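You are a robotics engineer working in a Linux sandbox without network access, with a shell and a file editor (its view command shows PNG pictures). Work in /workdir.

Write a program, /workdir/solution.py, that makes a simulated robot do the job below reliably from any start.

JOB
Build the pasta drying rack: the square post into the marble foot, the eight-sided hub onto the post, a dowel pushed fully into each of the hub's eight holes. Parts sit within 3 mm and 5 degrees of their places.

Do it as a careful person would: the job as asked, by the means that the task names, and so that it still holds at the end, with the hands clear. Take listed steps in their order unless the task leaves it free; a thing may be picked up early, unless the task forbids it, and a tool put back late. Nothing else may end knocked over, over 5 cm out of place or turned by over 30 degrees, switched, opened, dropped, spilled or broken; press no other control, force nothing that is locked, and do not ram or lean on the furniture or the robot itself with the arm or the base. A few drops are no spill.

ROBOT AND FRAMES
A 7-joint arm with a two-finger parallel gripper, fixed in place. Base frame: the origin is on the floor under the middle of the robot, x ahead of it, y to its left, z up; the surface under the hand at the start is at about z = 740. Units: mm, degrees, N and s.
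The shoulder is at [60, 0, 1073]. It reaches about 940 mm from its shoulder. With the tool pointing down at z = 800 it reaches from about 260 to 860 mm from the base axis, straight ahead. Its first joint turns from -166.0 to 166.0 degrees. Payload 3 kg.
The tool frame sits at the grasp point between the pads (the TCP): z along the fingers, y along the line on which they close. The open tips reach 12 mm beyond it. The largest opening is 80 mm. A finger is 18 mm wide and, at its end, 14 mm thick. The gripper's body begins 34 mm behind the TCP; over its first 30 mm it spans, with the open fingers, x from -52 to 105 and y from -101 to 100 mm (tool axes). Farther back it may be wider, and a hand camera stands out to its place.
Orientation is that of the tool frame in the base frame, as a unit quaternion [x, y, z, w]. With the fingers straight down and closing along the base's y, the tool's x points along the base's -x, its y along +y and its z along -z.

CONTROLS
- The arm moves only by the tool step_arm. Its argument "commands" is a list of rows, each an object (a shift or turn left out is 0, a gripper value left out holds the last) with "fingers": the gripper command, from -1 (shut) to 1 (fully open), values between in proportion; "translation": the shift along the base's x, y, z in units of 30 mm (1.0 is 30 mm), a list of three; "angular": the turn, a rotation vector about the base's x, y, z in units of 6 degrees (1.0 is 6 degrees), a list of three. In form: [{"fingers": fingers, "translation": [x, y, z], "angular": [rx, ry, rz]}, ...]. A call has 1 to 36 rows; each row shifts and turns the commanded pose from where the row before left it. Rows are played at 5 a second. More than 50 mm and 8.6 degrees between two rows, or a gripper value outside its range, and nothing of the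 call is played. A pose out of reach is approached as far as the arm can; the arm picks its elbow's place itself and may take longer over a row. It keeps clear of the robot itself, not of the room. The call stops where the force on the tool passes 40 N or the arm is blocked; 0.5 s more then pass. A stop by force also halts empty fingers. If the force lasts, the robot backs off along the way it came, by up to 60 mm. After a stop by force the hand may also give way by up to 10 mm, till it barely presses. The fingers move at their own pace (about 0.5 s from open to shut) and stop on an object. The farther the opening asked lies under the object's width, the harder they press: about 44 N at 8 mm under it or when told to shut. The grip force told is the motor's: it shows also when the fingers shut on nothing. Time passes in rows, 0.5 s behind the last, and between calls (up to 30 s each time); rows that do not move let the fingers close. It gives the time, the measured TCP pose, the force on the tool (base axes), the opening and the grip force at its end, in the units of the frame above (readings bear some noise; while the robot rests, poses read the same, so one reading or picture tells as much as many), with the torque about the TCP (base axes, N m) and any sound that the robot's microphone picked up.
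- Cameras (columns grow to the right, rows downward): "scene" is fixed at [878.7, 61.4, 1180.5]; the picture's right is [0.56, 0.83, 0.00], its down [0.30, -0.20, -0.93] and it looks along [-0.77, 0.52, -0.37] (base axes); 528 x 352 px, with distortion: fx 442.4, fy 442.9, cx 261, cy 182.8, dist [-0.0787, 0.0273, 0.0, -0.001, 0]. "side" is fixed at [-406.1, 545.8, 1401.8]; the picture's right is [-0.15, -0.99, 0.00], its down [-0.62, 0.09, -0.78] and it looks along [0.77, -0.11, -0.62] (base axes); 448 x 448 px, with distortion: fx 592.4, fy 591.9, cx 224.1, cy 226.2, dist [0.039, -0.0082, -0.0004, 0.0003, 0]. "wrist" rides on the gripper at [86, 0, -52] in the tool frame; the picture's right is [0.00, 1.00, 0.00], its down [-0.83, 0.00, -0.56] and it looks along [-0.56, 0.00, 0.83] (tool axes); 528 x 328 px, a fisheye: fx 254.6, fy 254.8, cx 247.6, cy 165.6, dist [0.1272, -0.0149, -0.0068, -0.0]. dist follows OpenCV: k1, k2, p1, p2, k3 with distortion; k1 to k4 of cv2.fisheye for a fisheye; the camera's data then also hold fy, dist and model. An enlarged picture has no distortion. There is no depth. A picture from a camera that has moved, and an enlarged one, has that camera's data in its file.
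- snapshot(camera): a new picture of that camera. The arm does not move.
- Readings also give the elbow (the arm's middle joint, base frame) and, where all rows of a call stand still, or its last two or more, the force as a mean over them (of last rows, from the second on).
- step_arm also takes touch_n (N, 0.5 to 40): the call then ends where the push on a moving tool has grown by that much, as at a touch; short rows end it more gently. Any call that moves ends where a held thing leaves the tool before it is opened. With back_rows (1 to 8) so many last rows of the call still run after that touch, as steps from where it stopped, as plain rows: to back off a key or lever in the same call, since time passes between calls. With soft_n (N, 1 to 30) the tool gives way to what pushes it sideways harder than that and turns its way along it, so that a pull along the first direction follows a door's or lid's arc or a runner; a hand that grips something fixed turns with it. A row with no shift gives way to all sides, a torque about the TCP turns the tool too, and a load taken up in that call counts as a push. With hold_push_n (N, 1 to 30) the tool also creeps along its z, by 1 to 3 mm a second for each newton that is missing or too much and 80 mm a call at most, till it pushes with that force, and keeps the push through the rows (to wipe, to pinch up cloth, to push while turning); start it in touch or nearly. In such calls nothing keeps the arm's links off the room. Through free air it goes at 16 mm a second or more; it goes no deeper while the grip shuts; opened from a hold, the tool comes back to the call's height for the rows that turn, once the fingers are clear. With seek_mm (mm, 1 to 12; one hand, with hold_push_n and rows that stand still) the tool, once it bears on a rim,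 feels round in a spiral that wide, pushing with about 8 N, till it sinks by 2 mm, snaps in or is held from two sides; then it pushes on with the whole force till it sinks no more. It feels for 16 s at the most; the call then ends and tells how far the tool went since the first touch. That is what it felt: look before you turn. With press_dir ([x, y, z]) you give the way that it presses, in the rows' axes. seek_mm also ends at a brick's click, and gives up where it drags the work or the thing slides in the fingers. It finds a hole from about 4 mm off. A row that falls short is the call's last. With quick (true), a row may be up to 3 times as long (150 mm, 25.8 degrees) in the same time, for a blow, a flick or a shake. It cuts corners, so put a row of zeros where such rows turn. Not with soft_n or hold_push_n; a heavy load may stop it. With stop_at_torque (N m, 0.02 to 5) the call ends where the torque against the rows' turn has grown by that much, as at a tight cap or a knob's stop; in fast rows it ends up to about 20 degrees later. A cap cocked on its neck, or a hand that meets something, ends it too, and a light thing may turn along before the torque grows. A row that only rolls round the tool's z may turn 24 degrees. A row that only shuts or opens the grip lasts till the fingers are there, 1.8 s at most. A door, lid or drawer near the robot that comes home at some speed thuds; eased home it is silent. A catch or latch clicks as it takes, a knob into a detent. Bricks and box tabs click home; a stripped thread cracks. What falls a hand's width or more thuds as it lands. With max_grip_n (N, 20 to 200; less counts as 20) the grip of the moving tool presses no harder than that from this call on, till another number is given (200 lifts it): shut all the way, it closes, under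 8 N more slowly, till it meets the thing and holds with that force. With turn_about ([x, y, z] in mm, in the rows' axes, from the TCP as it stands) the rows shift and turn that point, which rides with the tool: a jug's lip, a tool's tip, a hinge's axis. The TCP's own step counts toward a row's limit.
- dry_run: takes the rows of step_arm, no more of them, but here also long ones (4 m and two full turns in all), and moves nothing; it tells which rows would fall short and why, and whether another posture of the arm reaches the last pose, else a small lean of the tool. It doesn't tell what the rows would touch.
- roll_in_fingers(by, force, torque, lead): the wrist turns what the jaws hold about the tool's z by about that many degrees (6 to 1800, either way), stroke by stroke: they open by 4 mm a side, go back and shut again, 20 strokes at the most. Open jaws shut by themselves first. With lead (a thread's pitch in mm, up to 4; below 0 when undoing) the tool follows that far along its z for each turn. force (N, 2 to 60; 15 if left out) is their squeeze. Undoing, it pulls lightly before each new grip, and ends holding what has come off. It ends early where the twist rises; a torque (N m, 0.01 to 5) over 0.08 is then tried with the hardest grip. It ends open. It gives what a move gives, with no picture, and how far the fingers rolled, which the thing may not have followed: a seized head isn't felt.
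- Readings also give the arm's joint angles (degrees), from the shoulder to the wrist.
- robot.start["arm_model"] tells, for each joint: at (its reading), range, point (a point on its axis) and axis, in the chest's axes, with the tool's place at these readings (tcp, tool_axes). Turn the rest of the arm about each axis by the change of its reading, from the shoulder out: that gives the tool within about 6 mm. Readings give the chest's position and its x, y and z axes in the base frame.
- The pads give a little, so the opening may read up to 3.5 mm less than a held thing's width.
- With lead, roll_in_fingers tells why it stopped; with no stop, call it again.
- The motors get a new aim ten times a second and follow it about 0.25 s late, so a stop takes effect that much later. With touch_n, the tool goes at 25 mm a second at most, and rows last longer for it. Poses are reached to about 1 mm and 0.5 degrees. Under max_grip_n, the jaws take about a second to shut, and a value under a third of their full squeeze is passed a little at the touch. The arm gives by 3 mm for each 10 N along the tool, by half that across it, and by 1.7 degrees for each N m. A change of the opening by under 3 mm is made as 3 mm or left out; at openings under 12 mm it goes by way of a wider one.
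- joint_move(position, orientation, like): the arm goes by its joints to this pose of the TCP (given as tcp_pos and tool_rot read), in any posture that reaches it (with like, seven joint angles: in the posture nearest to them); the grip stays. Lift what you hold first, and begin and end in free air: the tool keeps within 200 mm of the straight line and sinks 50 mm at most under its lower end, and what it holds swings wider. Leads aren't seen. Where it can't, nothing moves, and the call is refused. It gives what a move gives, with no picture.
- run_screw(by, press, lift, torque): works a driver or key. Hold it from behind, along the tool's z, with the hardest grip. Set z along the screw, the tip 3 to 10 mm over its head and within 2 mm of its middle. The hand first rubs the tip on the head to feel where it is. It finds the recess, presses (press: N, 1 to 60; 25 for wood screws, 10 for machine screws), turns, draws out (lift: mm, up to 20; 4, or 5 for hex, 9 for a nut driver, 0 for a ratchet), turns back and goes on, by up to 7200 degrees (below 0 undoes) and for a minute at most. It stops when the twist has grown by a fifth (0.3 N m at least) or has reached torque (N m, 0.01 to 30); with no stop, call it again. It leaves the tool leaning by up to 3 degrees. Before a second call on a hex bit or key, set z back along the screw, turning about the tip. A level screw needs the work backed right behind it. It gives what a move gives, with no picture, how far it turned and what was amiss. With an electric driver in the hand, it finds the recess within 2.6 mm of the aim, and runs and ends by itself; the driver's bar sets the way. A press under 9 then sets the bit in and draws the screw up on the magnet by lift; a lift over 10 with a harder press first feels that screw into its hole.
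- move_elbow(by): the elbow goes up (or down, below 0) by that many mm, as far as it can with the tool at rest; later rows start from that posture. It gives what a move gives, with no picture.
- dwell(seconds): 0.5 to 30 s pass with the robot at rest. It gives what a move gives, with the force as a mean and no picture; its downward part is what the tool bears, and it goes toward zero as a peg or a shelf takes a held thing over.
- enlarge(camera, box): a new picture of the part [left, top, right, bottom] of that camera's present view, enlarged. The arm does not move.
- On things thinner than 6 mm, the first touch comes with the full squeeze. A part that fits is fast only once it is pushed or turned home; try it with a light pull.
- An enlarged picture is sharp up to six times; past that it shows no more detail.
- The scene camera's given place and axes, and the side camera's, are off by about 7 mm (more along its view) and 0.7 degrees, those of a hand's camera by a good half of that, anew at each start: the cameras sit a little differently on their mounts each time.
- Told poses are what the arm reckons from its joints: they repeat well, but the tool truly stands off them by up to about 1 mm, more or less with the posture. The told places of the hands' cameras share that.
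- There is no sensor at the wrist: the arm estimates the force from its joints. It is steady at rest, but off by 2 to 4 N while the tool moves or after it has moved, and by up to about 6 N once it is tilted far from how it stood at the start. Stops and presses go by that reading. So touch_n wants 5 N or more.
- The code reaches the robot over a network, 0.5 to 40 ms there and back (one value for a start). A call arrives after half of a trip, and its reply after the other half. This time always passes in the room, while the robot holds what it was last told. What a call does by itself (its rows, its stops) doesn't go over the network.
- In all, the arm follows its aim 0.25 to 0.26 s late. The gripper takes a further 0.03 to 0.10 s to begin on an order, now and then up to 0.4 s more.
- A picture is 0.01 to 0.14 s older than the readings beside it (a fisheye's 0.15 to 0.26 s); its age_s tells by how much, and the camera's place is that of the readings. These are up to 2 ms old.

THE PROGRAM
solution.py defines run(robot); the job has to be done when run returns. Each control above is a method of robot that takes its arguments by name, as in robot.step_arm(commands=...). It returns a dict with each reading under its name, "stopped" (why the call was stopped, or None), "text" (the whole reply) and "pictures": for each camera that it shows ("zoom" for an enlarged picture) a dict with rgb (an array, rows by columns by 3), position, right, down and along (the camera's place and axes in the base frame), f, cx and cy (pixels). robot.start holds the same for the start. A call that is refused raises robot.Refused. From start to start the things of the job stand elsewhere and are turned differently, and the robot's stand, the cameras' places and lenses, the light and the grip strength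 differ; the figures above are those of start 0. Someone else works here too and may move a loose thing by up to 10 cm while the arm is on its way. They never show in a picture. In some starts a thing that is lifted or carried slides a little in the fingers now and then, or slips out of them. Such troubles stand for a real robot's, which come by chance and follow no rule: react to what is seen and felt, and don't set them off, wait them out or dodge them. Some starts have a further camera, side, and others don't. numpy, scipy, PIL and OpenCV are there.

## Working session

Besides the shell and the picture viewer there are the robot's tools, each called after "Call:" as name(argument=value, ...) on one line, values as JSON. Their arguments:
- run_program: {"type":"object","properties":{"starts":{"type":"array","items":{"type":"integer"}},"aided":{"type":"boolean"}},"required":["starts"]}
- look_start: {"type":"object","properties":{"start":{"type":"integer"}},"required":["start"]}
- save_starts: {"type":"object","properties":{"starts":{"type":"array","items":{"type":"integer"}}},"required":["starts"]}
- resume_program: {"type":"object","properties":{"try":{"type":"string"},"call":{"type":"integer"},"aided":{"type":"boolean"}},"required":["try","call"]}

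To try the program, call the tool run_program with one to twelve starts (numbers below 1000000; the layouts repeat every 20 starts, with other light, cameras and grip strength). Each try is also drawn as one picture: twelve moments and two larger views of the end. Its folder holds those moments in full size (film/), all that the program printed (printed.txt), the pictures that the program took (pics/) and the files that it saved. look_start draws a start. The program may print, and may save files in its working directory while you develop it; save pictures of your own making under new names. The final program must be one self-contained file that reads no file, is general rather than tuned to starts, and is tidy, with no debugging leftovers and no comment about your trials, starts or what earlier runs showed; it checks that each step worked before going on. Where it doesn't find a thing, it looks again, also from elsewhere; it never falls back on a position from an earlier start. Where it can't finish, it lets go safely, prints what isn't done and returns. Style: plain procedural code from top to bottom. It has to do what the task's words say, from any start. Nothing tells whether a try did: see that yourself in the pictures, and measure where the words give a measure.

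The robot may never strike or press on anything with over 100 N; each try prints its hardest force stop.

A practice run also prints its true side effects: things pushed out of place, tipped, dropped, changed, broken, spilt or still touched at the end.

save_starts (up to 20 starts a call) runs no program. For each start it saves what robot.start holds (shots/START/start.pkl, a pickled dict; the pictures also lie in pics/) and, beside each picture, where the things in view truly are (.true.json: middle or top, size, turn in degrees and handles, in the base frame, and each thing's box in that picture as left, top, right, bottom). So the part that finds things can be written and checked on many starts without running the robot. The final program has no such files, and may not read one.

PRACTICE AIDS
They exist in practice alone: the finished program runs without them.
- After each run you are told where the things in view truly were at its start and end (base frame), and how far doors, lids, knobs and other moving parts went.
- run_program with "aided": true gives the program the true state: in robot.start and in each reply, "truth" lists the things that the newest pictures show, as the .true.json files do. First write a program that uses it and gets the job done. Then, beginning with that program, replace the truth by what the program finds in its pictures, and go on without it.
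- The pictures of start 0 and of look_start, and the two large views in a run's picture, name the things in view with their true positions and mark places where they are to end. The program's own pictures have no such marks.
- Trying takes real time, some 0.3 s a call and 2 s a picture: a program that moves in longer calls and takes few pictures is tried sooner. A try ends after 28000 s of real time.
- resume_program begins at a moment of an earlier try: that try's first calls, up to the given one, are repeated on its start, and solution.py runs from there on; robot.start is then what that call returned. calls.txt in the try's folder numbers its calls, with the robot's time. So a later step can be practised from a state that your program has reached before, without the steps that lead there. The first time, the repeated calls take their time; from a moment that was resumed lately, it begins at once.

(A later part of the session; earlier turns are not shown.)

```bash
cd /workdir; ls; wc -l src/*.py; cat src/10_head.py src/20_arm.py
```

```text
__pycache__
base.py
dbg.py
ed.py
exp1.py
exp2.py
exp3.py
exp4.py
exp5.py
exp6.py
expj.py
feas.py
geo1.py
hand.py
lg.sh
lib.py
mk.sh
mont.py
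off.py
old
pics
rect.py
runs
shots
solution.py
src
start0
t1.py
t10.py
t11.py
t12.py
t13.py
t14.py
t2.py
t3.py
t4.py
t5.py
t6.py
t7.py
t8.py
t9.py
tab.py
tdet.py
tmp
  170 src/10_head.py
  232 src/20_arm.py
  412 src/30_vision.py
  160 src/35_room.py
  140 src/40_find.py
  128 src/45_grip.py
  107 src/50_post.py
   93 src/60_hub.py
  184 src/70_dowels.py
  100 src/80_run.py
 1726 total
"""Builds the pasta drying rack: the post into the foot, the hub onto the post, eight dowels into the hub.

The hand camera finds every part and measures it by fitting its edges. Poses are 4 x 4 matrices in the
base frame; lengths are in mm and angles in degrees.
"""
from copy import copy
from itertools import product
from types import SimpleNamespace

import cv2
import numpy as np
from scipy.optimize import least_squares
from scipy.spatial.transform import Rotation

X, Y, Z = np.eye(3)
TABLE = 740.0

# The parts. Foot and hub have their origin in the middle of their underside; post and dowel have it in
# their middle and lie along their z.
FOOT_RADIUS, MARBLE_TOP, COLLAR_TOP = 80.0, 30.0, 55.0
COLLAR_HALF, SOCKET_HALF, SOCKET_DEPTH = 21.0, 12.2, 49.0
POST_HALF, POST_LENGTH = 12.0, 240.0
HUB_HALF, HUB_UNDERSIDE, HUB_TOP, HUB_SOCKET = 40.0, 28.0, 52.0, 28.0
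HOLE_HEIGHT, HOLE_RADIUS, HOLE_DEPTH = 40.0, 6.15, 22.0
KNOB_RADIUS, KNOB_TOP = 13.0, 78.0
DOWEL_RADIUS, DOWEL_LENGTH, DOWEL_ON_REST = 6.0, 160.0, 18.0
POST_TOP = COLLAR_TOP - SOCKET_DEPTH + POST_LENGTH
HUB_ON_POST = POST_TOP - HUB_SOCKET

# The arm: from shoulder to wrist when stretched, and where the wrist lies from the TCP.
ARM_LENGTH, WRIST_BEHIND, WRIST_ASIDE = 719.4, 207.2, 88.0

# The hand as boxes in the tool frame, each by two corners, and one finger from its pad's face.
HAND = np.array([[[-20, -97, -44], [20, 97, -34]], [[-24, -103, -80], [24, 103, -42]],
                 [[-31, -92, -107], [31, 92, -70]], [[-88, -46, -150], [88, 46, -107]],
                 [[-53, -17, -84], [-30, 17, -46]], [[20, -10, -107], [85, 10, -62]],
                 [[75, -14, -84], [99, 14, -48]], [[99, -14, -78], [111, 14, -56]]], float)
FINGER = np.array([[[-9, 0, -10], [9, 14, 12]], [[-10, 9, -22], [10, 20, -6]], [[-11, 13, -35], [11, 27, -22]]], float)

# With the TCP this high above the table, the hand swings clear over the finished rack.
FREE_HEIGHT = 400.0


class Trouble(Exception):
    """A step that can't be finished."""


# ---------------------------------------------------------------- geometry

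def unit(v):
    v = np.asarray(v, float)
    return v / np.maximum(np.linalg.norm(v, axis=-1, keepdims=True), 1e-12)


def level(v):
    """The level direction of a vector."""
    return unit([v[0], v[1], 0.0])


def heading(angle):
    return np.array([np.cos(np.radians(angle)), np.sin(np.radians(angle)), 0.0])


def azimuth(v):
    return np.degrees(np.arctan2(v[1], v[0]))


def wrap(angle, period=360.0):
    return (angle + period / 2) % period - period / 2


def angle_between(a, b):
    return np.degrees(np.arccos(np.clip(unit(a) @ unit(b), -1, 1)))


def turn(rotvec):
    return Rotation.from_rotvec(np.array(rotvec, float), degrees=True).as_matrix()


def rotvec(R):
    return Rotation.from_matrix(R).as_rotvec(degrees=True)


def axes(z, x):
    """The rotation with this z axis, and an x axis as near to the given one as can be."""
    z = unit(z)
    x = unit(x - z * (x @ z))
    return np.column_stack([x, np.cross(z, x), z])


def pose(p=(0, 0, 0), R=None):
    T = np.eye(4)
    T[:3, 3] = p
    if R is not None:
        T[:3, :3] = R
    return T


def upright(p, yaw):
    return pose(p, turn(Z * yaw))


def inverse(T):
    return pose(-T[:3, :3].T @ T[:3, 3], T[:3, :3].T)


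def place(T, points):
    return np.asarray(points, float) @ T[:3, :3].T + T[:3, 3]


def shifted(T, d):
    return pose(T[:3, 3] + d, T[:3, :3])


def turned(T, by, about):
    R = turn(by)
    return pose(about + R @ (T[:3, 3] - about), R @ T[:3, :3])


def difference(A, B):
    """The shift and the turn that lead from pose A to pose B."""
    return B[:3, 3] - A[:3, 3], rotvec(B[:3, :3] @ A[:3, :3].T)


def blend(A, B, t):
    d, w = difference(A, B)
    return pose(A[:3, 3] + t * d, turn(t * w) @ A[:3, :3])


def distance_to_segment(points, a, b):
    t = np.clip((points - a) @ (b - a) / max((b - a) @ (b - a), 1e-9), 0, 1)
    return np.linalg.norm(points - a - t[..., None] * (b - a), axis=-1)


def ends(T, length):
    return place(T, [-Z * length / 2, Z * length / 2])


def apart(A, B):
    return np.linalg.norm(A[:3, 3] - B[:3, 3])


def backed(T, distance):
    return T @ pose(-Z * distance)


def in_socket(foot, quarter=0):
    """The pose of the post standing in the foot; its z points down."""
    return foot @ pose(Z * (POST_TOP - POST_LENGTH / 2), axes(-Z, heading(90 * quarter)))


def on_post(post, quarter=0):
    """The pose of the hub sitting on the standing post."""
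    return upright(ends(post, POST_LENGTH)[0] - Z * HUB_SOCKET, azimuth(post[:3, 0]) + 90 * quarter)


def in_hole(hub, hole, depth=HOLE_DEPTH):
    """The pose of a dowel that is so deep in this hole; its z points outward and its x up."""
    out = heading(45 * hole)
    return hub @ pose(Z * HOLE_HEIGHT + out * (HUB_HALF - depth + DOWEL_LENGTH / 2), axes(out, Z))


def mouth_of(hub, hole):
    return place(hub, Z * HOLE_HEIGHT + heading(45 * hole) * HUB_HALF)


def depth_in(hub, hole, dowel):
    return HUB_HALF - place(inverse(hub) @ dowel, -Z * DOWEL_LENGTH / 2) @ heading(45 * hole)


# ---------------------------------------------------------------- the arm's joints

def chain(arm, joints):
    """The tool's pose at these joint angles, with a point on each joint's axis and that axis."""
    T, points, directions = np.eye(4), [], []
    for point, axis, change in zip(arm.points, arm.axes, np.radians(joints - arm.zero)):
        points.append(T[:3, :3] @ point + T[:3, 3])
        directions.append(T[:3, :3] @ axis)
        R = cv2.Rodrigues(axis * change)[0]
        T = T @ pose(point - R @ point, R)
    return T @ arm.tool, np.array(points), np.array(directions)


def toward_robot(arm, T):
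    return level(arm.points[0] - T[:3, 3])


def distance_out(arm, T):
    return np.linalg.norm((T[:3, 3] - arm.points[0])[:2])


def stretch_left(arm, T):
    """By how much the arm could still be stretched at this pose."""
    to_shoulder = arm.points[0] - place(T, -Z * WRIST_BEHIND)
    along = to_shoulder @ T[:3, 2]
    return ARM_LENGTH - np.hypot(np.linalg.norm(to_shoulder - along * T[:3, 2]) - WRIST_ASIDE, along)


def joint_room(arm, joints):
    return np.minimum(joints - arm.range[:, 0], arm.range[:, 1] - joints).min()


def solve(arm, T, seed):
    """Joint angles near the seed that reach the pose with the elbow up, or None."""
    if stretch_left(arm, T) < 0:
        return None
    joints = np.array(seed, float)
    low, high = arm.range[:, 0] + 3, arm.range[:, 1] - 3
    low[3] = max(low[3], 28)
    for count in range(40):
        now, points, directions = chain(arm, joints)
        d, w = difference(now, T)
        if count > 5 and np.linalg.norm(d) < 0.5 and np.linalg.norm(w) < 0.2:
            return joints
        J = np.vstack([np.cross(directions, now[:3, 3] - points).T / 300, directions.T])
        wish = np.maximum(low + 15 - joints, 0) - np.maximum(joints - high + 15, 0)
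        wish[2] -= 0.2 * joints[2]
        free = np.ones(7)
        for _ in range(2):
            pinv = (J * free).T @ np.linalg.inv(J * free @ J.T + 3e-4 * np.eye(6))
            step = pinv @ np.r_[np.degrees(d / 300), w] + (count < 5) * (np.eye(7) - pinv @ J) @ (wish * free)
            free = free * ((joints > low) | (step > 0)) * ((joints < high) | (step < 0))
        joints = np.clip(joints + step * min(1, 20 / max(abs(step).max(), 1e-9)), low, high)
    return None


def postures(arm, T):
    """The different postures that reach the pose."""
    side = azimuth(place(T, -Z * WRIST_BEHIND) - arm.points[0])
    found = []
    for wrist in (0,) if T[2, 2] < -0.6 else (0, 75, -75, 135, -135):
        seed = np.array([side, 20, 0, 100, wrist, 55, 0.0])
        now = chain(arm, seed)[0]
        aligned = turn(unit(np.cross(now[:3, 2], T[:3, 2])) * angle_between(now[:3, 2], T[:3, 2])) @ now[:3, 0]
        for roll in -azimuth(T[:3, :3].T @ aligned) + np.array([0, -360, 360]):
            if arm.range[6, 0] - 45 < roll < arm.range[6, 1] + 45:
                joints = solve(arm, T, np.r_[seed[:6], roll])
                if joints is not None and all(abs(joints - other).max() > 25 for other in found):
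                    found.append(joints)
    return found


# ---------------------------------------------------------------- moving

def connect(robot):
    """All that the program keeps in mind about the robot."""
    start, model = robot.start, robot.start["arm_model"]
    chest = pose(start["chest position"], np.array(start["chest axes"]).T)
    arm = SimpleNamespace(
        robot=robot, zero=np.array(model["at"]), range=np.array(model["range"]),
        points=place(chest, model["point"]), axes=unit(np.array(model["axis"]) @ chest[:3, :3].T),
        tool=chest @ pose(model["tcp"], axes(model["tool_axes"][2], np.array(model["tool_axes"][0]))),
        lens=make_view(start["pictures"]["wrist"]), mount_error=np.eye(4), calibrated=False, load=None)
    note(arm, start)
    arm.aim = arm.tcp
    arm.mount = inverse(arm.tcp) @ arm.lens.told
    return arm


def note(arm, reply):
    """Takes in a call's readings. Gives why the call was stopped, or None."""
    arm.tcp = pose(reply["tcp_pos"], Rotation.from_quat(reply["tool_rot"]).as_matrix())
    arm.joints = np.array(reply["joint angles"])
    arm.force = np.array(reply.get("mean force") or reply["wrist_force"])
    arm.opening = reply["opening"]
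    if reply.get("stopped"):
        arm.aim = arm.tcp
    if arm.load and arm.opening < arm.load.part.width - 5:
        lost, arm.load, arm.aim = arm.load, None, arm.tcp
        raise Trouble(f"the {lost.part.name} slipped out of the fingers")
    return reply.get("stopped")


def straight(A, B, step=40.0):
    d, w = difference(A, B)
    count = int(max(1, np.ceil(np.linalg.norm(d) / step), np.ceil(np.linalg.norm(w) / min(8.0, step / 2))))
    return [blend(A, B, (i + 1) / count) for i in range(count)]


def glide(arm, T, step=30.0, **options):
    """Moves straight to the pose, by step mm a row, and comes to rest. Gives why it was stopped, or None."""
    path = straight(arm.aim, T, step) + [T, T]
    for first in range(0, len(path), 36):
        rows = []
        for P in path[first:first + 36]:
            d, w = difference(arm.aim, P)
            rows.append({"translation": (d / 30).round(7).tolist(), "angular": (w / 6).round(7).tolist()})
            arm.aim = P
        stopped = note(arm, arm.robot.step_arm(commands=rows, **options))
        if stopped:
            return stopped
    return None


def move(arm, T, step=30.0, **options):
    """Glides through free air, and checks that the hand gets there."""
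    stopped = glide(arm, T, step, **options)
    if stopped or apart(arm.tcp, T) > 8:
        arm.aim = arm.tcp
        raise Trouble(f"the hand didn't get where it should ({stopped})")


def steer(arm, wanted, step=3.0):
    """Goes through poses that lie close together, taking half of the miss at each off on the way to the next."""
    was = arm.aim
    for T in wanted:
        move(arm, T @ inverse(was) @ blend(arm.aim, was @ inverse(arm.tcp) @ arm.aim, 0.5), step)
        was = T


def jump(arm, T, joints, halvings=2):
    """Goes by the joints to a pose in free air; if that is refused, by way of the posture halfway there."""
    try:
        reply = arm.robot.joint_move(
            position=T[:3, 3].tolist(), orientation=Rotation.from_matrix(T[:3, :3]).as_quat().tolist(),
            like=joints.tolist())
    except arm.robot.Refused as refusal:
        if not halvings:
            raise Trouble(f"the arm can't swing there ({refusal})")
        halfway = (arm.joints + joints) / 2
        via = chain(arm, halfway)[0]
        jump(arm, shifted(via, Z * max(T[2, 3] - via[2, 3], 0)), halfway, halvings - 1)
        return jump(arm, T, joints, halvings - 1)
    stopped = note(arm, reply)
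    arm.aim = arm.tcp
    if stopped:
        raise Trouble(f"the arm was stopped on its way ({stopped})")


def press_down(arm, force, seconds):
    note(arm, arm.robot.step_arm(commands=[{}] * (5 * seconds), hold_push_n=force, press_dir=[0, 0, -1]))
    arm.aim = arm.tcp


def ease_off(arm, free):
    """Raises the hand's aim till the upward force is back near the free one (N)."""
    for _ in range(8):
        if arm.force[2] - free < 3:
            break
        glide(arm, shifted(arm.aim, Z * np.clip(0.3 * (arm.force[2] - free), 1.5, 6)), 3)
    arm.aim = arm.tcp


def set_fingers(arm, opening):
    held, arm.load = arm.load, None
    note(arm, arm.robot.step_arm(commands=[{"fingers": opening / 40 - 1}, {}, {}]))
    if held:
        arm.aim = arm.tcp


# ---------------------------------------------------------------- the hand camera

def finger_boxes(opening):
    finger = FINGER + Y * opening / 2
    return np.sort(np.concatenate([finger, finger * [1, -1, 1]]), axis=1)


def from_hand(arm, view, tcp):
    """The view as the camera has it with the hand at this pose, past the fingers and what they hold."""
    view = copy(view)
    view.tcp, view.camera = tcp, tcp @ arm.mount @ arm.mount_error
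    view.boxes = finger_boxes(arm.opening) + [[-1, 0, -1], [1, 0, 1]]
    if arm.load:
        view.beads = beads_at(arm.load.part, tcp @ arm.load.held) + [0, 0, 0, 1.5]
    return view


def hand_view(arm, picture):
    view = make_view(picture)
    return from_hand(arm, view, view.told @ inverse(arm.mount))


def wide_view(arm):
    return hand_view(arm, arm.robot.snapshot(camera="wrist")["pictures"]["wrist"])


def close_view(arm, points, border):
    """An enlarged picture of these points with a border (mm) round them, or None if they are out of view."""
    lens = from_hand(arm, arm.lens, arm.tcp)
    pixels = project(lens, points)
    pad = border * lens.focal[0] / np.linalg.norm(points - lens.camera[:3, 3], axis=1)[:, None]
    wide = np.linalg.norm((pixels - lens.centre) / lens.focal, axis=1) < 0.95
    if not (wide & in_picture(lens, pixels, 0)).any():
        return None
    low, high = (pixels - pad)[wide].min(0), (pixels + pad)[wide].max(0)
    middle, half = (low + high) / 2, np.maximum((high - low) / 2, 20)
    box = np.r_[np.maximum(middle - half, 0), np.minimum(middle + half, lens.size)]
    picture = arm.robot.enlarge(camera="wrist", box=[int(round(b)) for b in box])["pictures"]["zoom"]
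    return hand_view(arm, picture)


def looking_at(arm, spot, R, distance, raised=0.0):
    """The pose with rotation R at which the camera has the spot before it, so many degrees above its axis."""
    ray = R @ arm.mount[:3, :3] @ turn(X * raised) @ Z
    return pose(spot - ray * distance - R @ arm.mount[:3, 3], R)


def hanging(camera_side, tilt=0.0, roll=0.0):
    """The hand pointing down with its camera on the given side; tilt turns the fingers away from the camera."""
    return axes(-Z, heading(camera_side)) @ turn(-Y * tilt) @ turn(X * roll)
```

```bash
cd /workdir; cat src/35_room.py src/45_grip.py src/50_post.py
```

```text
# ---------------------------------------------------------------- keeping clear

def bead_ring(count, radius, z, size, first=0.0):
    return [[*(heading(first + 360 * i / count) * radius + Z * z), size] for i in range(count)]


def bead_row(length, size, count):
    return [[0, 0, z, size] for z in np.linspace(size - length / 2, length / 2 - size, count)]


# Each part with its edges, how far a fit may shift and turn it as it lies, the share of its edges that must be
# seen, the beads (middle and radius) that stand for its body, and the fingers' opening on it and round it.
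FOOT = SimpleNamespace(
    name="foot", edges=foot_edges, shift_sd=(5, 5, 3), turn_sd=(0.3, 0.3, 5), least=0.72,
    beads=np.array(bead_ring(40, 75, 24.5, 6) + bead_ring(12, 50, 14, 16) + bead_ring(4, 21, 49, 8, 45)))
STAND = SimpleNamespace(
    name="foot with the post", edges=stand_edges, shift_sd=(5, 5, 3), turn_sd=(0.3, 0.3, 5), least=0.62,
    beads=FOOT.beads)
POST = SimpleNamespace(
    name="post", edges=lying_post_edges, shift_sd=(1, 5, 5), turn_sd=(3, 0.3, 0.5), least=0.62,
    beads=np.array(bead_row(POST_LENGTH + 12, 16, 28)), length=POST_LENGTH, width=2 * POST_HALF, opening=40.0)
HUB = SimpleNamespace(
    name="hub", edges=hub_edges, shift_sd=(5, 5, 3), turn_sd=(1, 1, 4), least=0.68,
    beads=np.array(bead_ring(16, 31, 40, 13) + bead_ring(4, 18, 9, 12, 45) + bead_ring(8, 9, 74, 4)
                   + [[0, 0, 22, 26], [0, 0, 52, 14], [0, 0, 64, 14]]), width=2 * KNOB_RADIUS, opening=46.0)
DOWEL = SimpleNamespace(
    name="dowel", edges=dowel_edges, shift_sd=(3, 4, 4), turn_sd=(3, 0.5, 0.01), least=0.72,
    beads=np.array(bead_row(DOWEL_LENGTH + 4, DOWEL_RADIUS, 32)), length=DOWEL_LENGTH, width=2 * DOWEL_RADIUS,
    opening=20.0)
SPOKE = SimpleNamespace(edges=spoke_edges, length=DOWEL_LENGTH)


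def beads_at(part, T):
    return np.column_stack([place(T, part.beads[:, :3]), part.beads[:, 3]])


def beads_of(things):
    return np.vstack([[[0, 0, 0, 0]]] + [beads_at(part, T) for part, T in things])


def spokes(scene):
    """The dowels in the hub."""
    return [(DOWEL, scene.hub @ T) for T in scene.filled.values()]


def obstacles(scene, but=None):
    """The beads of all known things, but for any that has the given pose."""
    things = [(FOOT, scene.foot), (POST, scene.post), (HUB, scene.hub)] + [(DOWEL, T) for T in scene.loose]
    return beads_of([(part, T) for part, T in things + spokes(scene)
                     if T is not None and (but is None or apart(T, but) > 1)])


def hand_clearance(T, opening, load, beads, table):
    """The least distance from the hand, and what it holds, to the beads and the table."""
    boxes = np.concatenate([HAND + [[-2], [2]], finger_boxes(opening)])
    local = place(inverse(T), beads[:, :3])[:, None]
    outside = np.linalg.norm(np.maximum(np.maximum(boxes[:, 0] - local, local - boxes[:, 1]), 0), axis=2)
    gap = min((outside - beads[:, 3:]).min(), (boxes * T[2, :3]).min(1).sum(1).min() + T[2, 3] - table)
    if load:
        held = beads_at(load.part, T @ load.held)
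        gap = min(gap, (np.linalg.norm(held[:, None, :3] - beads[:, :3], axis=2) - held[:, 3:] - beads[:, 3]).min())
    return gap


def arm_clearance(arm, joints, beads, table):
    """The least distance from the wrist and the forearm to the beads, or to small things on the table."""
    T, points, directions = chain(arm, joints)
    elbow, wrist, forearm, bulge = points[3], points[5], directions[4], points[5] + 82 * directions[5]
    links = [(place(T, -Z * 140), place(T, -Z * 225), 58), (place(T, -Z * WRIST_BEHIND), wrist, 62),
             (wrist, bulge, 66), (bulge, wrist - 210 * forearm, 58), (wrist - 200 * forearm, elbow, 70)]
    return min(min((distance_to_segment(beads[:, :3], a, b) - beads[:, 3]).min(), min(a[2], b[2]) - table - 30) - size
               for a, b, size in links)


def rehearse(arm, scene, path, joints, opening, load, but=None):
    """Follows the path in thought. Gives the least clearance on it and the joint angles at its end."""
    beads, least = obstacles(scene, but), np.inf
    for T in path:
        joints = solve(arm, T, joints)
        if joints is None or abs(joints[2]) > 50:
            return -np.inf, None
        least = min(least, hand_clearance(T, opening, load, beads, scene.table),
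                    arm_clearance(arm, joints, beads, scene.table) - 4)
    return least, joints


def best_posture(arm, scene, path, opening, load=None, but=None):
    """The joint angles from which the path is best followed, or None, and their merit (up to about 30)."""
    best, best_merit = None, -np.inf
    stretch = min(stretch_left(arm, T) for T in path)
    for joints in postures(arm, path[0]) if stretch > 1 else []:
        gap, last = rehearse(arm, scene, path, joints, opening, load, but)
        if gap > 0:
            room = min(joint_room(arm, joints), joint_room(arm, last), stretch)
            merit = min(room, 20) - 0.3 * abs(joints[2]) + 0.3 * min(gap, 30)
            if merit > best_merit:
                best, best_merit = joints, merit
    return best, best_merit


def way_up(arm, scene, T, joints, opening, load, inward=None):
    """The corners of a way from the pose up into the free air, the joint angles there, and its clearance.

    Nothing is known of what stands beyond the parts, so from far out the way leads toward the robot first.
    On it the last joint turns away from its stop.
    """
    roll = np.clip(joints[6], *(arm.range[6] + [28, -35])) - joints[6]
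    drift = (toward_robot(arm, T) if inward is None else inward) * np.clip(distance_out(arm, T) - 520, 0, 200)
    away = np.zeros(3) if scene.foot is None else level(T[:3, 3] - scene.foot[:3, 3])
    height = max(scene.table + FREE_HEIGHT - T[2, 3], 0)
    best = [], None, -np.inf
    for aside in (0, 40, 80, 120):
        for climb, share in ((80, 1), (20, 1), (120, 1), (height, 0)):
            corner = shifted(T, share * drift + aside * away + Z * min(climb, height))
            corner = corner @ upright((0, 0, 0), roll * share * np.linalg.norm(drift) / 200)
            top = shifted(T, drift + aside * away + Z * height) @ upright((0, 0, 0), roll)
            gap, last = rehearse(arm, scene, straight(T, corner, 25) + straight(corner, top, 25), joints, opening, load)
            if gap > best[2] + 2:
                best = [corner, top], last, gap
            if gap > 10:
                return best
    return best


def rise(arm, scene, inward=None):
    """Takes the hand up into the free air, feeling its way where there is little room."""
    corners, _, gap = way_up(arm, scene, arm.aim, arm.joints, arm.opening, arm.load, inward)
    for T in corners or [shifted(arm.aim, Z * max(scene.table + FREE_HEIGHT - arm.aim[2, 3], 0))]:
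        if apart(T, arm.aim) > 1:
            move(arm, T, 30 if gap > 5 else 5, **({} if gap > 5 else {"touch_n": 10}))


def travel(arm, scene, T, joints, inward=None):
    """Takes the hand to the pose: straight if it is near and the way is clear, else over everything."""
    if apart(arm.aim, T) < 220 and np.linalg.norm(difference(arm.aim, T)[1]) < 75:
        gap, last = rehearse(arm, scene, straight(arm.aim, T, 25), arm.joints, arm.opening, arm.load)
        if gap > 10 and abs(last - joints).max() < 25:
            return move(arm, T)
    corners, high_joints, gap = way_up(arm, scene, T, joints, arm.opening, arm.load, inward)
    if gap < 0:
        raise Trouble("there is no clear way")
    rise(arm, scene)
    jump(arm, corners[1], high_joints)
    if apart(corners[0], arm.aim) > 5:
        move(arm, corners[0])
    move(arm, T, 20)


def visit(arm, scene, choices):
    """Takes the hand to the first of these poses that it can reach with room to spare. Tells whether it did."""
    for T in choices:
        if apart(T, arm.aim) < 5 and np.linalg.norm(difference(arm.aim, T)[1]) < 3:
            return True
        joints, merit = best_posture(arm, scene, [T], arm.opening, arm.load)
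        if merit > 15 and way_up(arm, scene, T, joints, arm.opening, arm.load)[2] > 8:
            travel(arm, scene, T, joints)
            return True
    return False


# ---------------------------------------------------------------- gripping

HOVER = 36.0


def bar_in_hand(pitch, offset, depth):
    """A bar between the pads, so deep beyond the TCP, with its z pitched from the tool's x toward the tool's z."""
    along = turn(-Y * pitch) @ X
    return pose(Z * depth + along * offset, axes(along, -Z))


def bar_grip(arm, bar, sign, lean, held):
    """A grip on a lying bar, with the hand leaning toward the robot, and the low way to it from that side."""
    inward = level(np.cross(bar[:3, 2], Z))
    inward *= 1 if inward @ toward_robot(arm, bar) > 0 else -1
    grip = pose(bar[:3, 3], axes(sign * bar[:3, 2], Z + inward * np.tan(np.radians(lean)))) @ inverse(held)
    path = [shifted(backed(grip, HOVER), inward * 80 + Z * 35), backed(grip, HOVER), grip]
    return SimpleNamespace(bar=bar, held=held, grip=grip, inward=inward, path=path, joints=None)


def can_follow(arm, scene, part, plan):
    """Whether the arm can get to a grip on a bar. Notes the posture for it in the plan."""
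    plan.joints, plan.merit = best_posture(arm, scene, plan.path, part.opening, but=plan.bar)
    return plan.joints is not None and way_up(
        arm, scene, plan.path[0], plan.joints, part.opening, None, plan.inward)[2] > 4


def close_in(arm, scene, part, plan):
    """Brings the hand over a bar, and measures the bar from two places on the way."""
    set_fingers(arm, part.opening)
    travel(arm, scene, plan.path[0], plan.joints, plan.inward)
    first = view_of(arm, part, plan.bar, 20)
    T, quality, end_seen = fit_lying_bar(first, part, plan.bar, 14)
    if quality > 0.5:
        move(arm, plan.path[1], 5, touch_n=9)
        second = view_of(arm, part, T, 16)
        T = along_ray(first, second, part, T, T[:3, 3], (0, -3, 3, -6, 6, -9, 9, -12, 12))
        T, quality, end_seen = fit_bar([first, second], part, T, 4, (3, 3, part.turn_sd[2]), (-24, 24))
    if quality < part.least or not end_seen:
        raise Trouble(f"the {part.name} isn't where it was")
    return T


def grasp(arm, part, grip, held):
    """Goes down onto a part, shuts the fingers and checks the grip. held is its pose in the tool frame."""
    move(arm, backed(grip, HOVER), 12)
    steer(arm, [backed(grip, HOVER - 3), backed(grip, HOVER - 6)])
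    touched = glide(arm, arm.aim @ pose(Z * (HOVER - 6)), 4, touch_n=8)
    if touched and apart(arm.tcp, grip) > 4:
        move(arm, backed(arm.aim, HOVER), 8)
        raise Trouble(f"the hand met something on its way to the {part.name}")
    set_fingers(arm, 0)
    if not -2.5 < arm.opening - part.width < 1.2:
        set_fingers(arm, part.opening)
        move(arm, backed(arm.aim, HOVER), 8)
        raise Trouble(f"the fingers didn't get hold of the {part.name}")
    miss = inverse(arm.tcp) @ grip
    held = pose(miss[:3, 3] * [1, 0, 1], turn(rotvec(miss[:3, :3]) * Y)) @ held
    arm.load = SimpleNamespace(part=part, held=held, taken_at=arm.tcp, failures=0)


def load_views(arm, groups, border):
    """An enlarged picture of each group of points on what the hand holds."""
    views = [close_view(arm, place(arm.tcp @ arm.load.held, points), border) for points in groups]
    views = [view for view in views if view is not None]
    if not views:
        raise Trouble(f"the {arm.load.part.name} can't be seen in the hand")
    for view in views:
        view.beads = view.beads[:0]
    return views


def update_load(arm, T, quality):
    if quality < 0.5:
        raise Trouble(f"the {arm.load.part.name} can't be made out in the hand")
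    arm.load.held = inverse(arm.tcp) @ T


def look_at_held_bar(arm):
    """Measures how a bar lies between the pads, which leave it free to slide and swing in their plane."""
    part = arm.load.part
    for _ in range(3):
        before, gripped = arm.tcp @ arm.load.held, Z * inverse(arm.load.held)[2, 3]
        views = load_views(arm, [np.linspace(gripped, end[:3], 12) for end in part.beads[[0, -1]]], part.width / 2 + 6)
        T, quality, _ = fit_bar(views, part, before, (4, 0.5, 4), (0.5, 4, part.turn_sd[2]), (-15, 15), gripped)
        update_load(arm, T, quality)
        if angle_between(before[:3, 2], T[:3, 2]) < 2.5:
            break


def seat(arm, home, depth):
    """Lowers the held part into a fit of this depth and presses it home. Gives how far above home it stays.

    If the part meets the rim, it is lifted and tried a little to the side.
    """
    def hand_at(gap):
        return shifted(home, Z * (depth + gap)) @ inverse(arm.load.held)

    def height():
        return (arm.tcp @ arm.load.held - home)[2, 3]

    move(arm, hand_at(13), 5)
    steer(arm, [hand_at(10), hand_at(7), hand_at(4)])
    free, above = arm.force[2], arm.aim
    for offset in sorted(level_grid(4, 2), key=np.linalg.norm)[:13]:
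        move(arm, shifted(above, home[:3, :3] @ offset), 2)
        glide(arm, shifted(arm.aim, -Z * (depth + 6)), 2.5, touch_n=14)
        if height() < depth - 5:
            press_down(arm, 15, 3)
            left = height()
            ease_off(arm, free)
            return left
        glide(arm, shifted(above, home[:3, :3] @ offset), 3)
    return height()


def put_back(arm, scene):
    """Lays what the hand holds down where it was taken from."""
    spot, part = arm.load.taken_at, arm.load.part
    joints, _ = best_posture(arm, scene, [shifted(spot, Z * 40)], arm.opening)
    if joints is None:
        raise Trouble("there is no way back")
    travel(arm, scene, shifted(spot, Z * 40), joints)
    glide(arm, spot, 3, touch_n=6)
    set_fingers(arm, part.opening)
    move(arm, backed(arm.aim, HOVER), 10)


# ---------------------------------------------------------------- the post

def plan_standing(arm, scene, held):
    """The best quarter turn for standing up the post so held, with the posture for it; None if there is none."""
    best, best_merit = None, -np.inf
    for quarter in range(4):
        low = in_socket(scene.foot, quarter) @ inverse(held)
        facing_out = -level(low[:3, 2]) @ toward_robot(arm, low)
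        if facing_out > -0.35:
            path = [shifted(low, Z * (SOCKET_DEPTH + 60)), low, backed(low, 70)]
            joints, merit = best_posture(arm, scene, path, 50, but=scene.post)
            if merit + 15 * facing_out > best_merit:
                best, best_merit = (quarter, joints), merit + 15 * facing_out
    return best


def plan_post_grip(arm, scene):
    """The best grip on the lying post from which it can be stood up.

    Fingers that slant toward the end that will go down keep the wrist high at the foot. A leaning hand reaches
    farther; the post then rolls flat against the pads as they shut. The room round the foot is meant for the
    rack and so is free: the hand keeps abreast of the foot if it can.
    """
    beads, plans, standing = obstacles(scene, scene.post), [], {}
    for sign, slant, offset, lean in product((1, -1), (20, 10, 0), range(0, 91, 15), range(0, 28, 3)):
        for depth in (6, 9, 12, 15):
            plan = bar_grip(arm, scene.post, sign, lean, bar_in_hand(180 - slant, offset, depth))
            stretch = stretch_left(arm, plan.grip)
            gap = hand_clearance(plan.grip, POST.opening, None, beads, scene.table) if stretch > 1 else 0
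            if gap > 0:
                astray = abs((backed(plan.grip, 120) - scene.foot)[:3, 3] @ scene.post[:3, 2])
                merit = (2 * min(gap, 6) + 0.7 * min(stretch, 15) + 0.8 * min(lean, 9) + 0.2 * slant - 0.07 * offset
                         - 0.06 * depth ** 2 - 0.003 * max(astray - 40, 0) ** 2
                         - 15 * sum(apart(plan.grip, T) < 12 for T in scene.tried))
                plans.append((merit, (slant, offset), plan))
            if gap > 6 or stretch < -5:
                break
    best, best_merit = None, -np.inf
    for merit, kind, plan in sorted(plans, key=lambda item: -item[0]):
        if merit > best_merit:
            if kind not in standing:
                standing[kind] = plan_standing(arm, scene, plan.held)
            if standing[kind] and can_follow(arm, scene, POST, plan):
                merit -= 0.2 * abs(plan.joints[2])
                best, best_merit = (plan, merit) if merit > best_merit else (best, best_merit)
    if best is None:
        raise Trouble("the post lies where the hand can't grip it")
    return best


def pick_post(arm, scene):
    for _ in range(3):
        plan = plan_post_grip(arm, scene)
        scene.post = close_in(arm, scene, POST, plan)
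        if apart(scene.post, plan.bar) < 4:
            break
    scene.tried.append(plan.grip)
    grasp(arm, POST, scene.post @ inverse(plan.bar) @ plan.grip, plan.held)
    scene.post = None
    move(arm, shifted(arm.aim, Z * 40), 5, touch_n=12)
    look_at_held_bar(arm)
    rise(arm, scene, plan.inward)


def look_at_socket(arm, scene, above, joints):
    """Measures the foot with the hand turned as it will be for the post, but off to the side nearer the robot."""
    def shown(T):
        points = expected_edges(from_hand(arm, arm.lens, T), foot_edges, scene.foot)[0]
        return ((points[:, 2] > scene.foot[2, 3] + COLLAR_TOP - 5).sum() - 0.1 * apart(T, above)
                - 0.5 * max(distance_out(arm, T) - distance_out(arm, above) + 60, 0))

    back = -level(above[:3, 2])
    choices = [shifted(above, back * behind + np.cross(Z, back) * side)
               for side, behind in product((110, -110, 150, -150), (70, 110, 150))]
    for T in sorted(choices, key=lambda T: -shown(T)):
        gap, there = rehearse(arm, scene, straight(above, T), joints, arm.opening, arm.load)
        if gap > 10 and way_up(arm, scene, T, there, arm.opening, arm.load)[2] > 5:
            travel(arm, scene, T, there)
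            scene.foot = measure(arm, FOOT, scene.foot)
            return
    raise Trouble("there is no room to look at the foot")


def stand_post(arm, scene):
    """Sets the held post into the foot."""
    plan = plan_standing(arm, scene, arm.load.held)
    if plan is None:
        raise Trouble("the post can't be stood up from this grip")
    quarter, joints = plan

    def hand_at(gap):
        return shifted(in_socket(scene.foot, quarter), Z * (SOCKET_DEPTH + gap)) @ inverse(arm.load.held)

    look_at_socket(arm, scene, hand_at(60), joints)
    move(arm, hand_at(60), 20)
    move(arm, hand_at(25), 10)
    look_at_held_bar(arm)
    if seat(arm, in_socket(scene.foot, quarter), SOCKET_DEPTH) > 18:
        move(arm, shifted(arm.aim, Z * 70), 5)
        raise Trouble("the post didn't go into the foot")
    set_fingers(arm, 50)
    scene.post, scene.post_stands = in_socket(scene.foot, quarter), True
    move(arm, backed(arm.aim, 70), 10)
    scene.foot = measure(arm, STAND, scene.foot)
    scene.post = in_socket(scene.foot)
```

```bash
cd /workdir; cat src/70_dowels.py src/80_run.py
```

```text
# ---------------------------------------------------------------- the dowels

# The ways to hold a dowel, as its pitch in the hand and the length from its tip to the pads. The camera sees the
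# tip best in the first; the later ones lean the wrist over the hub and so reach the far holes.
DOWEL_HOLDS = ((-8, 54), (0, 54), (8, 54), (14, 56), (20, 62), (26, 72), (30, 84))


def dowel_in_hand(pitch, length, depth=6.0):
    return bar_in_hand(pitch, DOWEL_LENGTH / 2 - length, depth)


def plan_insertion(arm, scene, hole, held):
    """The pose from which to look at the hub before this hole is filled, its posture, and its merit."""
    near, home = (in_hole(scene.hub, hole, depth) @ inverse(held) for depth in (-10, HOLE_DEPTH + 5))
    best = None, None, -np.inf
    if hand_clearance(home, DOWEL.opening, None, obstacles(scene), scene.table) > 3:
        for side in (58, -58):
            look = pose(place(scene.hub, Z * (HOLE_HEIGHT + 75)) + level(near[:3, 1]) * side, near[:3, :3])
            joints, merit = best_posture(arm, scene, [look, shifted(near, Z * 65), near, home], DOWEL.opening)
            if merit > best[2]:
                best = look, joints, merit
    return best


def open_holes(scene):
    """The empty holes. Those that face the loose dowels come last, since their dowels will be in the hand's way."""
    return sorted((hole for hole in range(8) if hole not in scene.filled),
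                  key=lambda hole: -min([apart(in_hole(scene.hub, hole), T) for T in scene.loose] + [np.inf]))


def plan_dowel_grip(arm, scene, dowel, hold):
    """The best grip that gives this hold on the dowel, or None. The hand keeps near the foot, where it is free."""
    beads, plans = obstacles(scene, dowel), []
    for sign, lean, depth in product((1, -1), (12, 8, 4, 0, -8), (6, 8, 10)):
        plan = bar_grip(arm, dowel, sign, lean, dowel_in_hand(*hold, depth))
        gap = hand_clearance(plan.grip, DOWEL.opening, None, beads, scene.table)
        if gap > 0.5:
            plans.append((3 * min(gap, 3) + 0.3 * lean - depth - 0.1 * apart(plan.grip, scene.foot)
                          - 8 * sum(apart(plan.grip, T) < 3 for T in scene.tried), plan))
    for _, plan in sorted(plans, key=lambda item: -item[0]):
        if can_follow(arm, scene, DOWEL, plan):
            return plan
    return None


def plan_dowel(arm, scene):
    """Chooses the next hole, the dowel for it, the farthest first, and the grip."""
    for hole in open_holes(scene):
        merits = {hold: plan_insertion(arm, scene, hole, dowel_in_hand(*hold))[2] for hold in DOWEL_HOLDS}
        holds = sorted((hold for hold in DOWEL_HOLDS if merits[hold] > -np.inf),
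                       key=lambda hold: 0.2 * hold[0] - min(merits[hold], 16))
        for hold, dowel in product(holds[:3], sorted(scene.loose, key=lambda T: -distance_out(arm, T))):
            plan = plan_dowel_grip(arm, scene, dowel, hold)
            if plan:
                return hole, plan
    raise Trouble("no dowel lies where the hand can grip it")


def pick_dowel(arm, scene):
    """Picks up a dowel. Gives the hole that it is meant for."""
    for _ in range(3):
        hole, plan = plan_dowel(arm, scene)
        dowel = close_in(arm, scene, DOWEL, plan)
        others = [T for T in scene.loose if T is not plan.bar]
        scene.loose = others + [dowel]
        if apart(dowel, plan.bar) < 4:
            break
    scene.tried.append(plan.grip)
    grasp(arm, DOWEL, dowel @ inverse(plan.bar) @ plan.grip, plan.held)
    scene.loose = others
    move(arm, shifted(arm.aim, Z * 40), 8)
    rise(arm, scene, plan.inward)
    return hole


def push_in(arm, scene, hole, limit):
    """Pushes the held dowel along the hole bit by bit, till the rack pushes back. Tells whether it is in.

    The rack tips at little more than the limit (N), so the force is read at rest after each bit.
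    """
    out, hub = in_hole(scene.hub, hole)[:3, 2], beads_at(HUB, scene.hub)
    forces = [arm.force @ out]
    while len(forces) < 16 and hand_clearance(arm.tcp, arm.opening, None, hub, scene.table) > 0:
        stopped = glide(arm, shifted(arm.aim, -out * 3.0), 1.5)
        forces.append(arm.force @ out)
        free = np.median(forces[:-2] or forces[:1])
        if stopped or forces[-1] - free > 1.5 * limit or min(forces[-2:]) - free > limit:
            return depth_in(scene.hub, hole, arm.tcp @ arm.load.held) > HOLE_DEPTH - 6
    return False


def release_dowel(arm, scene, hole):
    move(arm, shifted(arm.aim, in_hole(scene.hub, hole)[:3, 2]), 1)
    scene.filled[hole] = in_hole(np.eye(4), hole)
    set_fingers(arm, DOWEL.opening + 4)
    move(arm, shifted(arm.aim, Z * 65), 12)


def insert_dowel(arm, scene, first_choice):
    """Pushes the held dowel into a hole. If it meets the rim, it aims a little higher or lower."""
    for hole in sorted(open_holes(scene), key=lambda hole: hole != first_choice):
        look, joints, _ = plan_insertion(arm, scene, hole, arm.load.held)
        if look is not None:
            break
    else:
        raise Trouble("no hole can be reached in this grip")

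    def hand_at(gap, higher):
        return shifted(in_hole(scene.hub, hole, -gap), Z * higher) @ inverse(arm.load.held)

    for higher in (1.0, 3.2, -1.2, 5.4, -3.4):
        travel(arm, scene, look, joints)
        scene.hub = measure(arm, HUB, scene.hub, spokes(scene))
        move(arm, hand_at(12, 65), 20)
        move(arm, hand_at(12, higher), 5, touch_n=8)
        look_at_held_bar(arm)
        move(arm, hand_at(9, higher), 3)
        steer(arm, [hand_at(gap, higher) for gap in (6.5, 4, 2)], 1.25)
        if push_in(arm, scene, hole, 3.0):
            return release_dowel(arm, scene, hole)
        move(arm, hand_at(12, higher), 3)
        move(arm, hand_at(12, 65), 15)
    raise Trouble("the dowel doesn't go into its hole")


def push_home(arm, scene, hole):
    """Takes hold of a dowel that isn't fully in its hole, lines it up and pushes it again."""
    dowel = scene.hub @ scene.filled[hole]
    lined_up = in_hole(scene.hub, hole, depth_in(scene.hub, hole, dowel))
    set_fingers(arm, DOWEL.opening + 4)
    for hold in DOWEL_HOLDS:
        held = dowel_in_hand(*hold, 2.0)
        grip = dowel @ inverse(held)
        path = [shifted(grip, Z * 65), grip, in_hole(scene.hub, hole, HOLE_DEPTH + 5) @ inverse(held)]
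        joints, merit = best_posture(arm, scene, path, arm.opening, but=dowel)
        if merit > 0:
            travel(arm, scene, path[0], joints)
            grasp(arm, DOWEL, grip, held)
            glide(arm, turned(arm.aim, unit(np.cross(dowel[:3, 2], lined_up[:3, 2]))
                              * angle_between(dowel[:3, 2], lined_up[:3, 2]), mouth_of(scene.hub, hole)), 2)
            push_in(arm, scene, hole, 3.5)
            return release_dowel(arm, scene, hole)


def fit_spoke(views, hub, hole):
    """Like fit_bar, for a dowel in this hole. The less of it is in, the more it droops."""
    mouth, home, fits = mouth_of(hub, hole), in_hole(hub, hole), []
    for droop in (2.5, 5, 8, 11):
        swings = [turned(turned(home, -home[:3, 1] * droop, mouth), Z * angle, mouth) for angle in np.arange(-3, 3.1, 0.5)]
        T = best_shift(views[0], spoke_edges, swings, np.zeros((1, 3)), 1.0)
        fits.append(fit_bar(views, SPOKE, T, (1, 1, 3), (1, 1, 0.01), (-2, 20), place(inverse(T), mouth)))
        if fits[-1][1] > 0.8:
            break
    return max(fits, key=lambda result: result[1])


def inspect_rack(arm, scene):
    """Looks down on the rack from two places, and notes which holes have a dowel and how it sits."""
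    looks = []
    for _ in lookouts(arm, scene, scene.hub[:3, 3], scene.hub[2, 3]):
        hub = locate(screened(view_of(arm, HUB, scene.hub, 20), beads_of(spokes(scene))), HUB, scene.hub, 12)
        if hub is not None:
            scene.hub = hub
            looks.append([screened(view_of(arm, DOWEL, in_hole(hub, hole), 25), beads_at(HUB, hub)) for hole in range(8)])
        if len(looks) == 2:
            break
    else:
        raise Trouble("the rack can't be seen from above")
    for hole, views in enumerate(zip(*looks)):
        views = [view for view in views
                 if view is not None and len(expected_edges(view, spoke_edges, in_hole(scene.hub, hole))[0]) > 50]
        if views:
            T, quality, end_seen = fit_spoke(views, scene.hub, hole)
            if quality < 0.4:
                scene.filled.pop(hole, None)
            elif quality > 0.62 and end_seen:
                scene.filled[hole] = inverse(scene.hub) @ T


def short_holes(scene):
    """The holes whose dowels aren't fully in."""
    return [hole for hole, T in scene.filled.items() if depth_in(np.eye(4), hole, T) < HOLE_DEPTH - 2.0]


# ---------------------------------------------------------------- the job

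def first_guess(robot):
    """Where the work is likely to be: where the room's camera looks."""
    camera = robot.start["pictures"]["scene"]
    eye, along = np.array(camera["position"]), np.array(camera["along"])
    return eye + along * np.clip((TABLE + 120 - eye[2]) / min(along[2], -0.1), 300, 1500)


def survey(arm, scene):
    """Finds where the parts are and how far the rack is built."""
    spot = first_guess(arm.robot) if scene.foot is None else scene.foot[:3, 3]
    holds = arm.load.part if arm.load else None
    if scene.hub_on:
        found = search(arm, scene, HUB, spot, scene.table + HUB_ON_POST, 1, [scene.hub])
        if found:
            was = azimuth(scene.hub[:3, 0])
            scene.hub = upright(found[0][:3, 3], was + wrap(azimuth(found[0][:3, 0]) - was, 45))
            scene.foot = upright(np.r_[scene.hub[:2, 3], scene.table], azimuth(scene.hub[:3, 0]))
            inspect_rack(arm, scene)
        else:
            scene.hub, scene.hub_on, scene.filled = find(arm, scene, HUB, spot), False, {}
    if scene.post_stands and not scene.hub_on:
        found = search(arm, scene, STAND, spot, scene.table, 1, [scene.foot])
        if found:
            scene.foot = found[0]
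        else:
            scene.post, scene.post_stands = find(arm, scene, POST, spot), False
    if scene.post_stands:
        scene.post = in_socket(scene.foot)
    else:
        scene.foot = find(arm, scene, FOOT, spot, scene.foot)
        if not arm.calibrated:
            calibrate(arm, scene)
    spot = scene.foot[:3, 3]
    if not scene.post_stands and holds is not POST:
        scene.post = find(arm, scene, POST, spot, scene.post)
    if not scene.hub_on and holds is not HUB:
        scene.hub = find(arm, scene, HUB, spot, scene.hub)
    if len(scene.filled) < 8 and not holds:
        scene.loose = search(arm, scene, DOWEL, spot, scene.table, 8 - len(scene.filled), scene.loose)


def build(arm, scene):
    """Goes on with the job from where it stands."""
    if not scene.post_stands:
        if not arm.load:
            pick_post(arm, scene)
        stand_post(arm, scene)
    if not scene.hub_on:
        if not arm.load:
            pick_hub(arm, scene)
        mount_hub(arm, scene)
    while len(scene.filled) < 8:
        if not arm.load and not scene.loose:
            raise Trouble("a dowel is missing")
        insert_dowel(arm, scene, None if arm.load else pick_dowel(arm, scene))
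    for pushes_left in (2, 1, 0):
        inspect_rack(arm, scene)
        if len(scene.filled) < 8:
            raise Trouble("a dowel is out of its hole")
        if not short_holes(scene) or not pushes_left:
            return
        for hole in short_holes(scene):
            push_home(arm, scene, hole)


def let_go(arm, scene):
    """Lays down what the hand holds and takes the hand clear."""
    try:
        if arm.load:
            put_back(arm, scene)
        rise(arm, scene)
    except Trouble as trouble:
        print(f"Couldn't get clear: {trouble}.")


def run(robot):
    arm = connect(robot)
    scene = SimpleNamespace(table=TABLE, foot=None, post=None, hub=None, loose=[], filled={}, tried=[],
                            post_stands=False, hub_on=False)
    for _ in range(12):
        try:
            survey(arm, scene)
            build(arm, scene)
            break
        except Trouble as trouble:
            print(f"Trouble: {trouble}.")
        if arm.load:
            arm.load.failures += 1
            if arm.load.failures > 2:
                let_go(arm, scene)
    let_go(arm, scene)

    undone = [text for text, left in (
        ("the post isn't in the foot", not scene.post_stands), ("the hub isn't on the post", not scene.hub_on),
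        (f"{8 - len(scene.filled)} holes have no dowel", len(scene.filled) < 8),
        (f"{len(short_holes(scene))} dowels may not be fully in", short_holes(scene))) if left]
    print("Not done: " + "; ".join(undone) + "." if undone else "The rack is built.")
```

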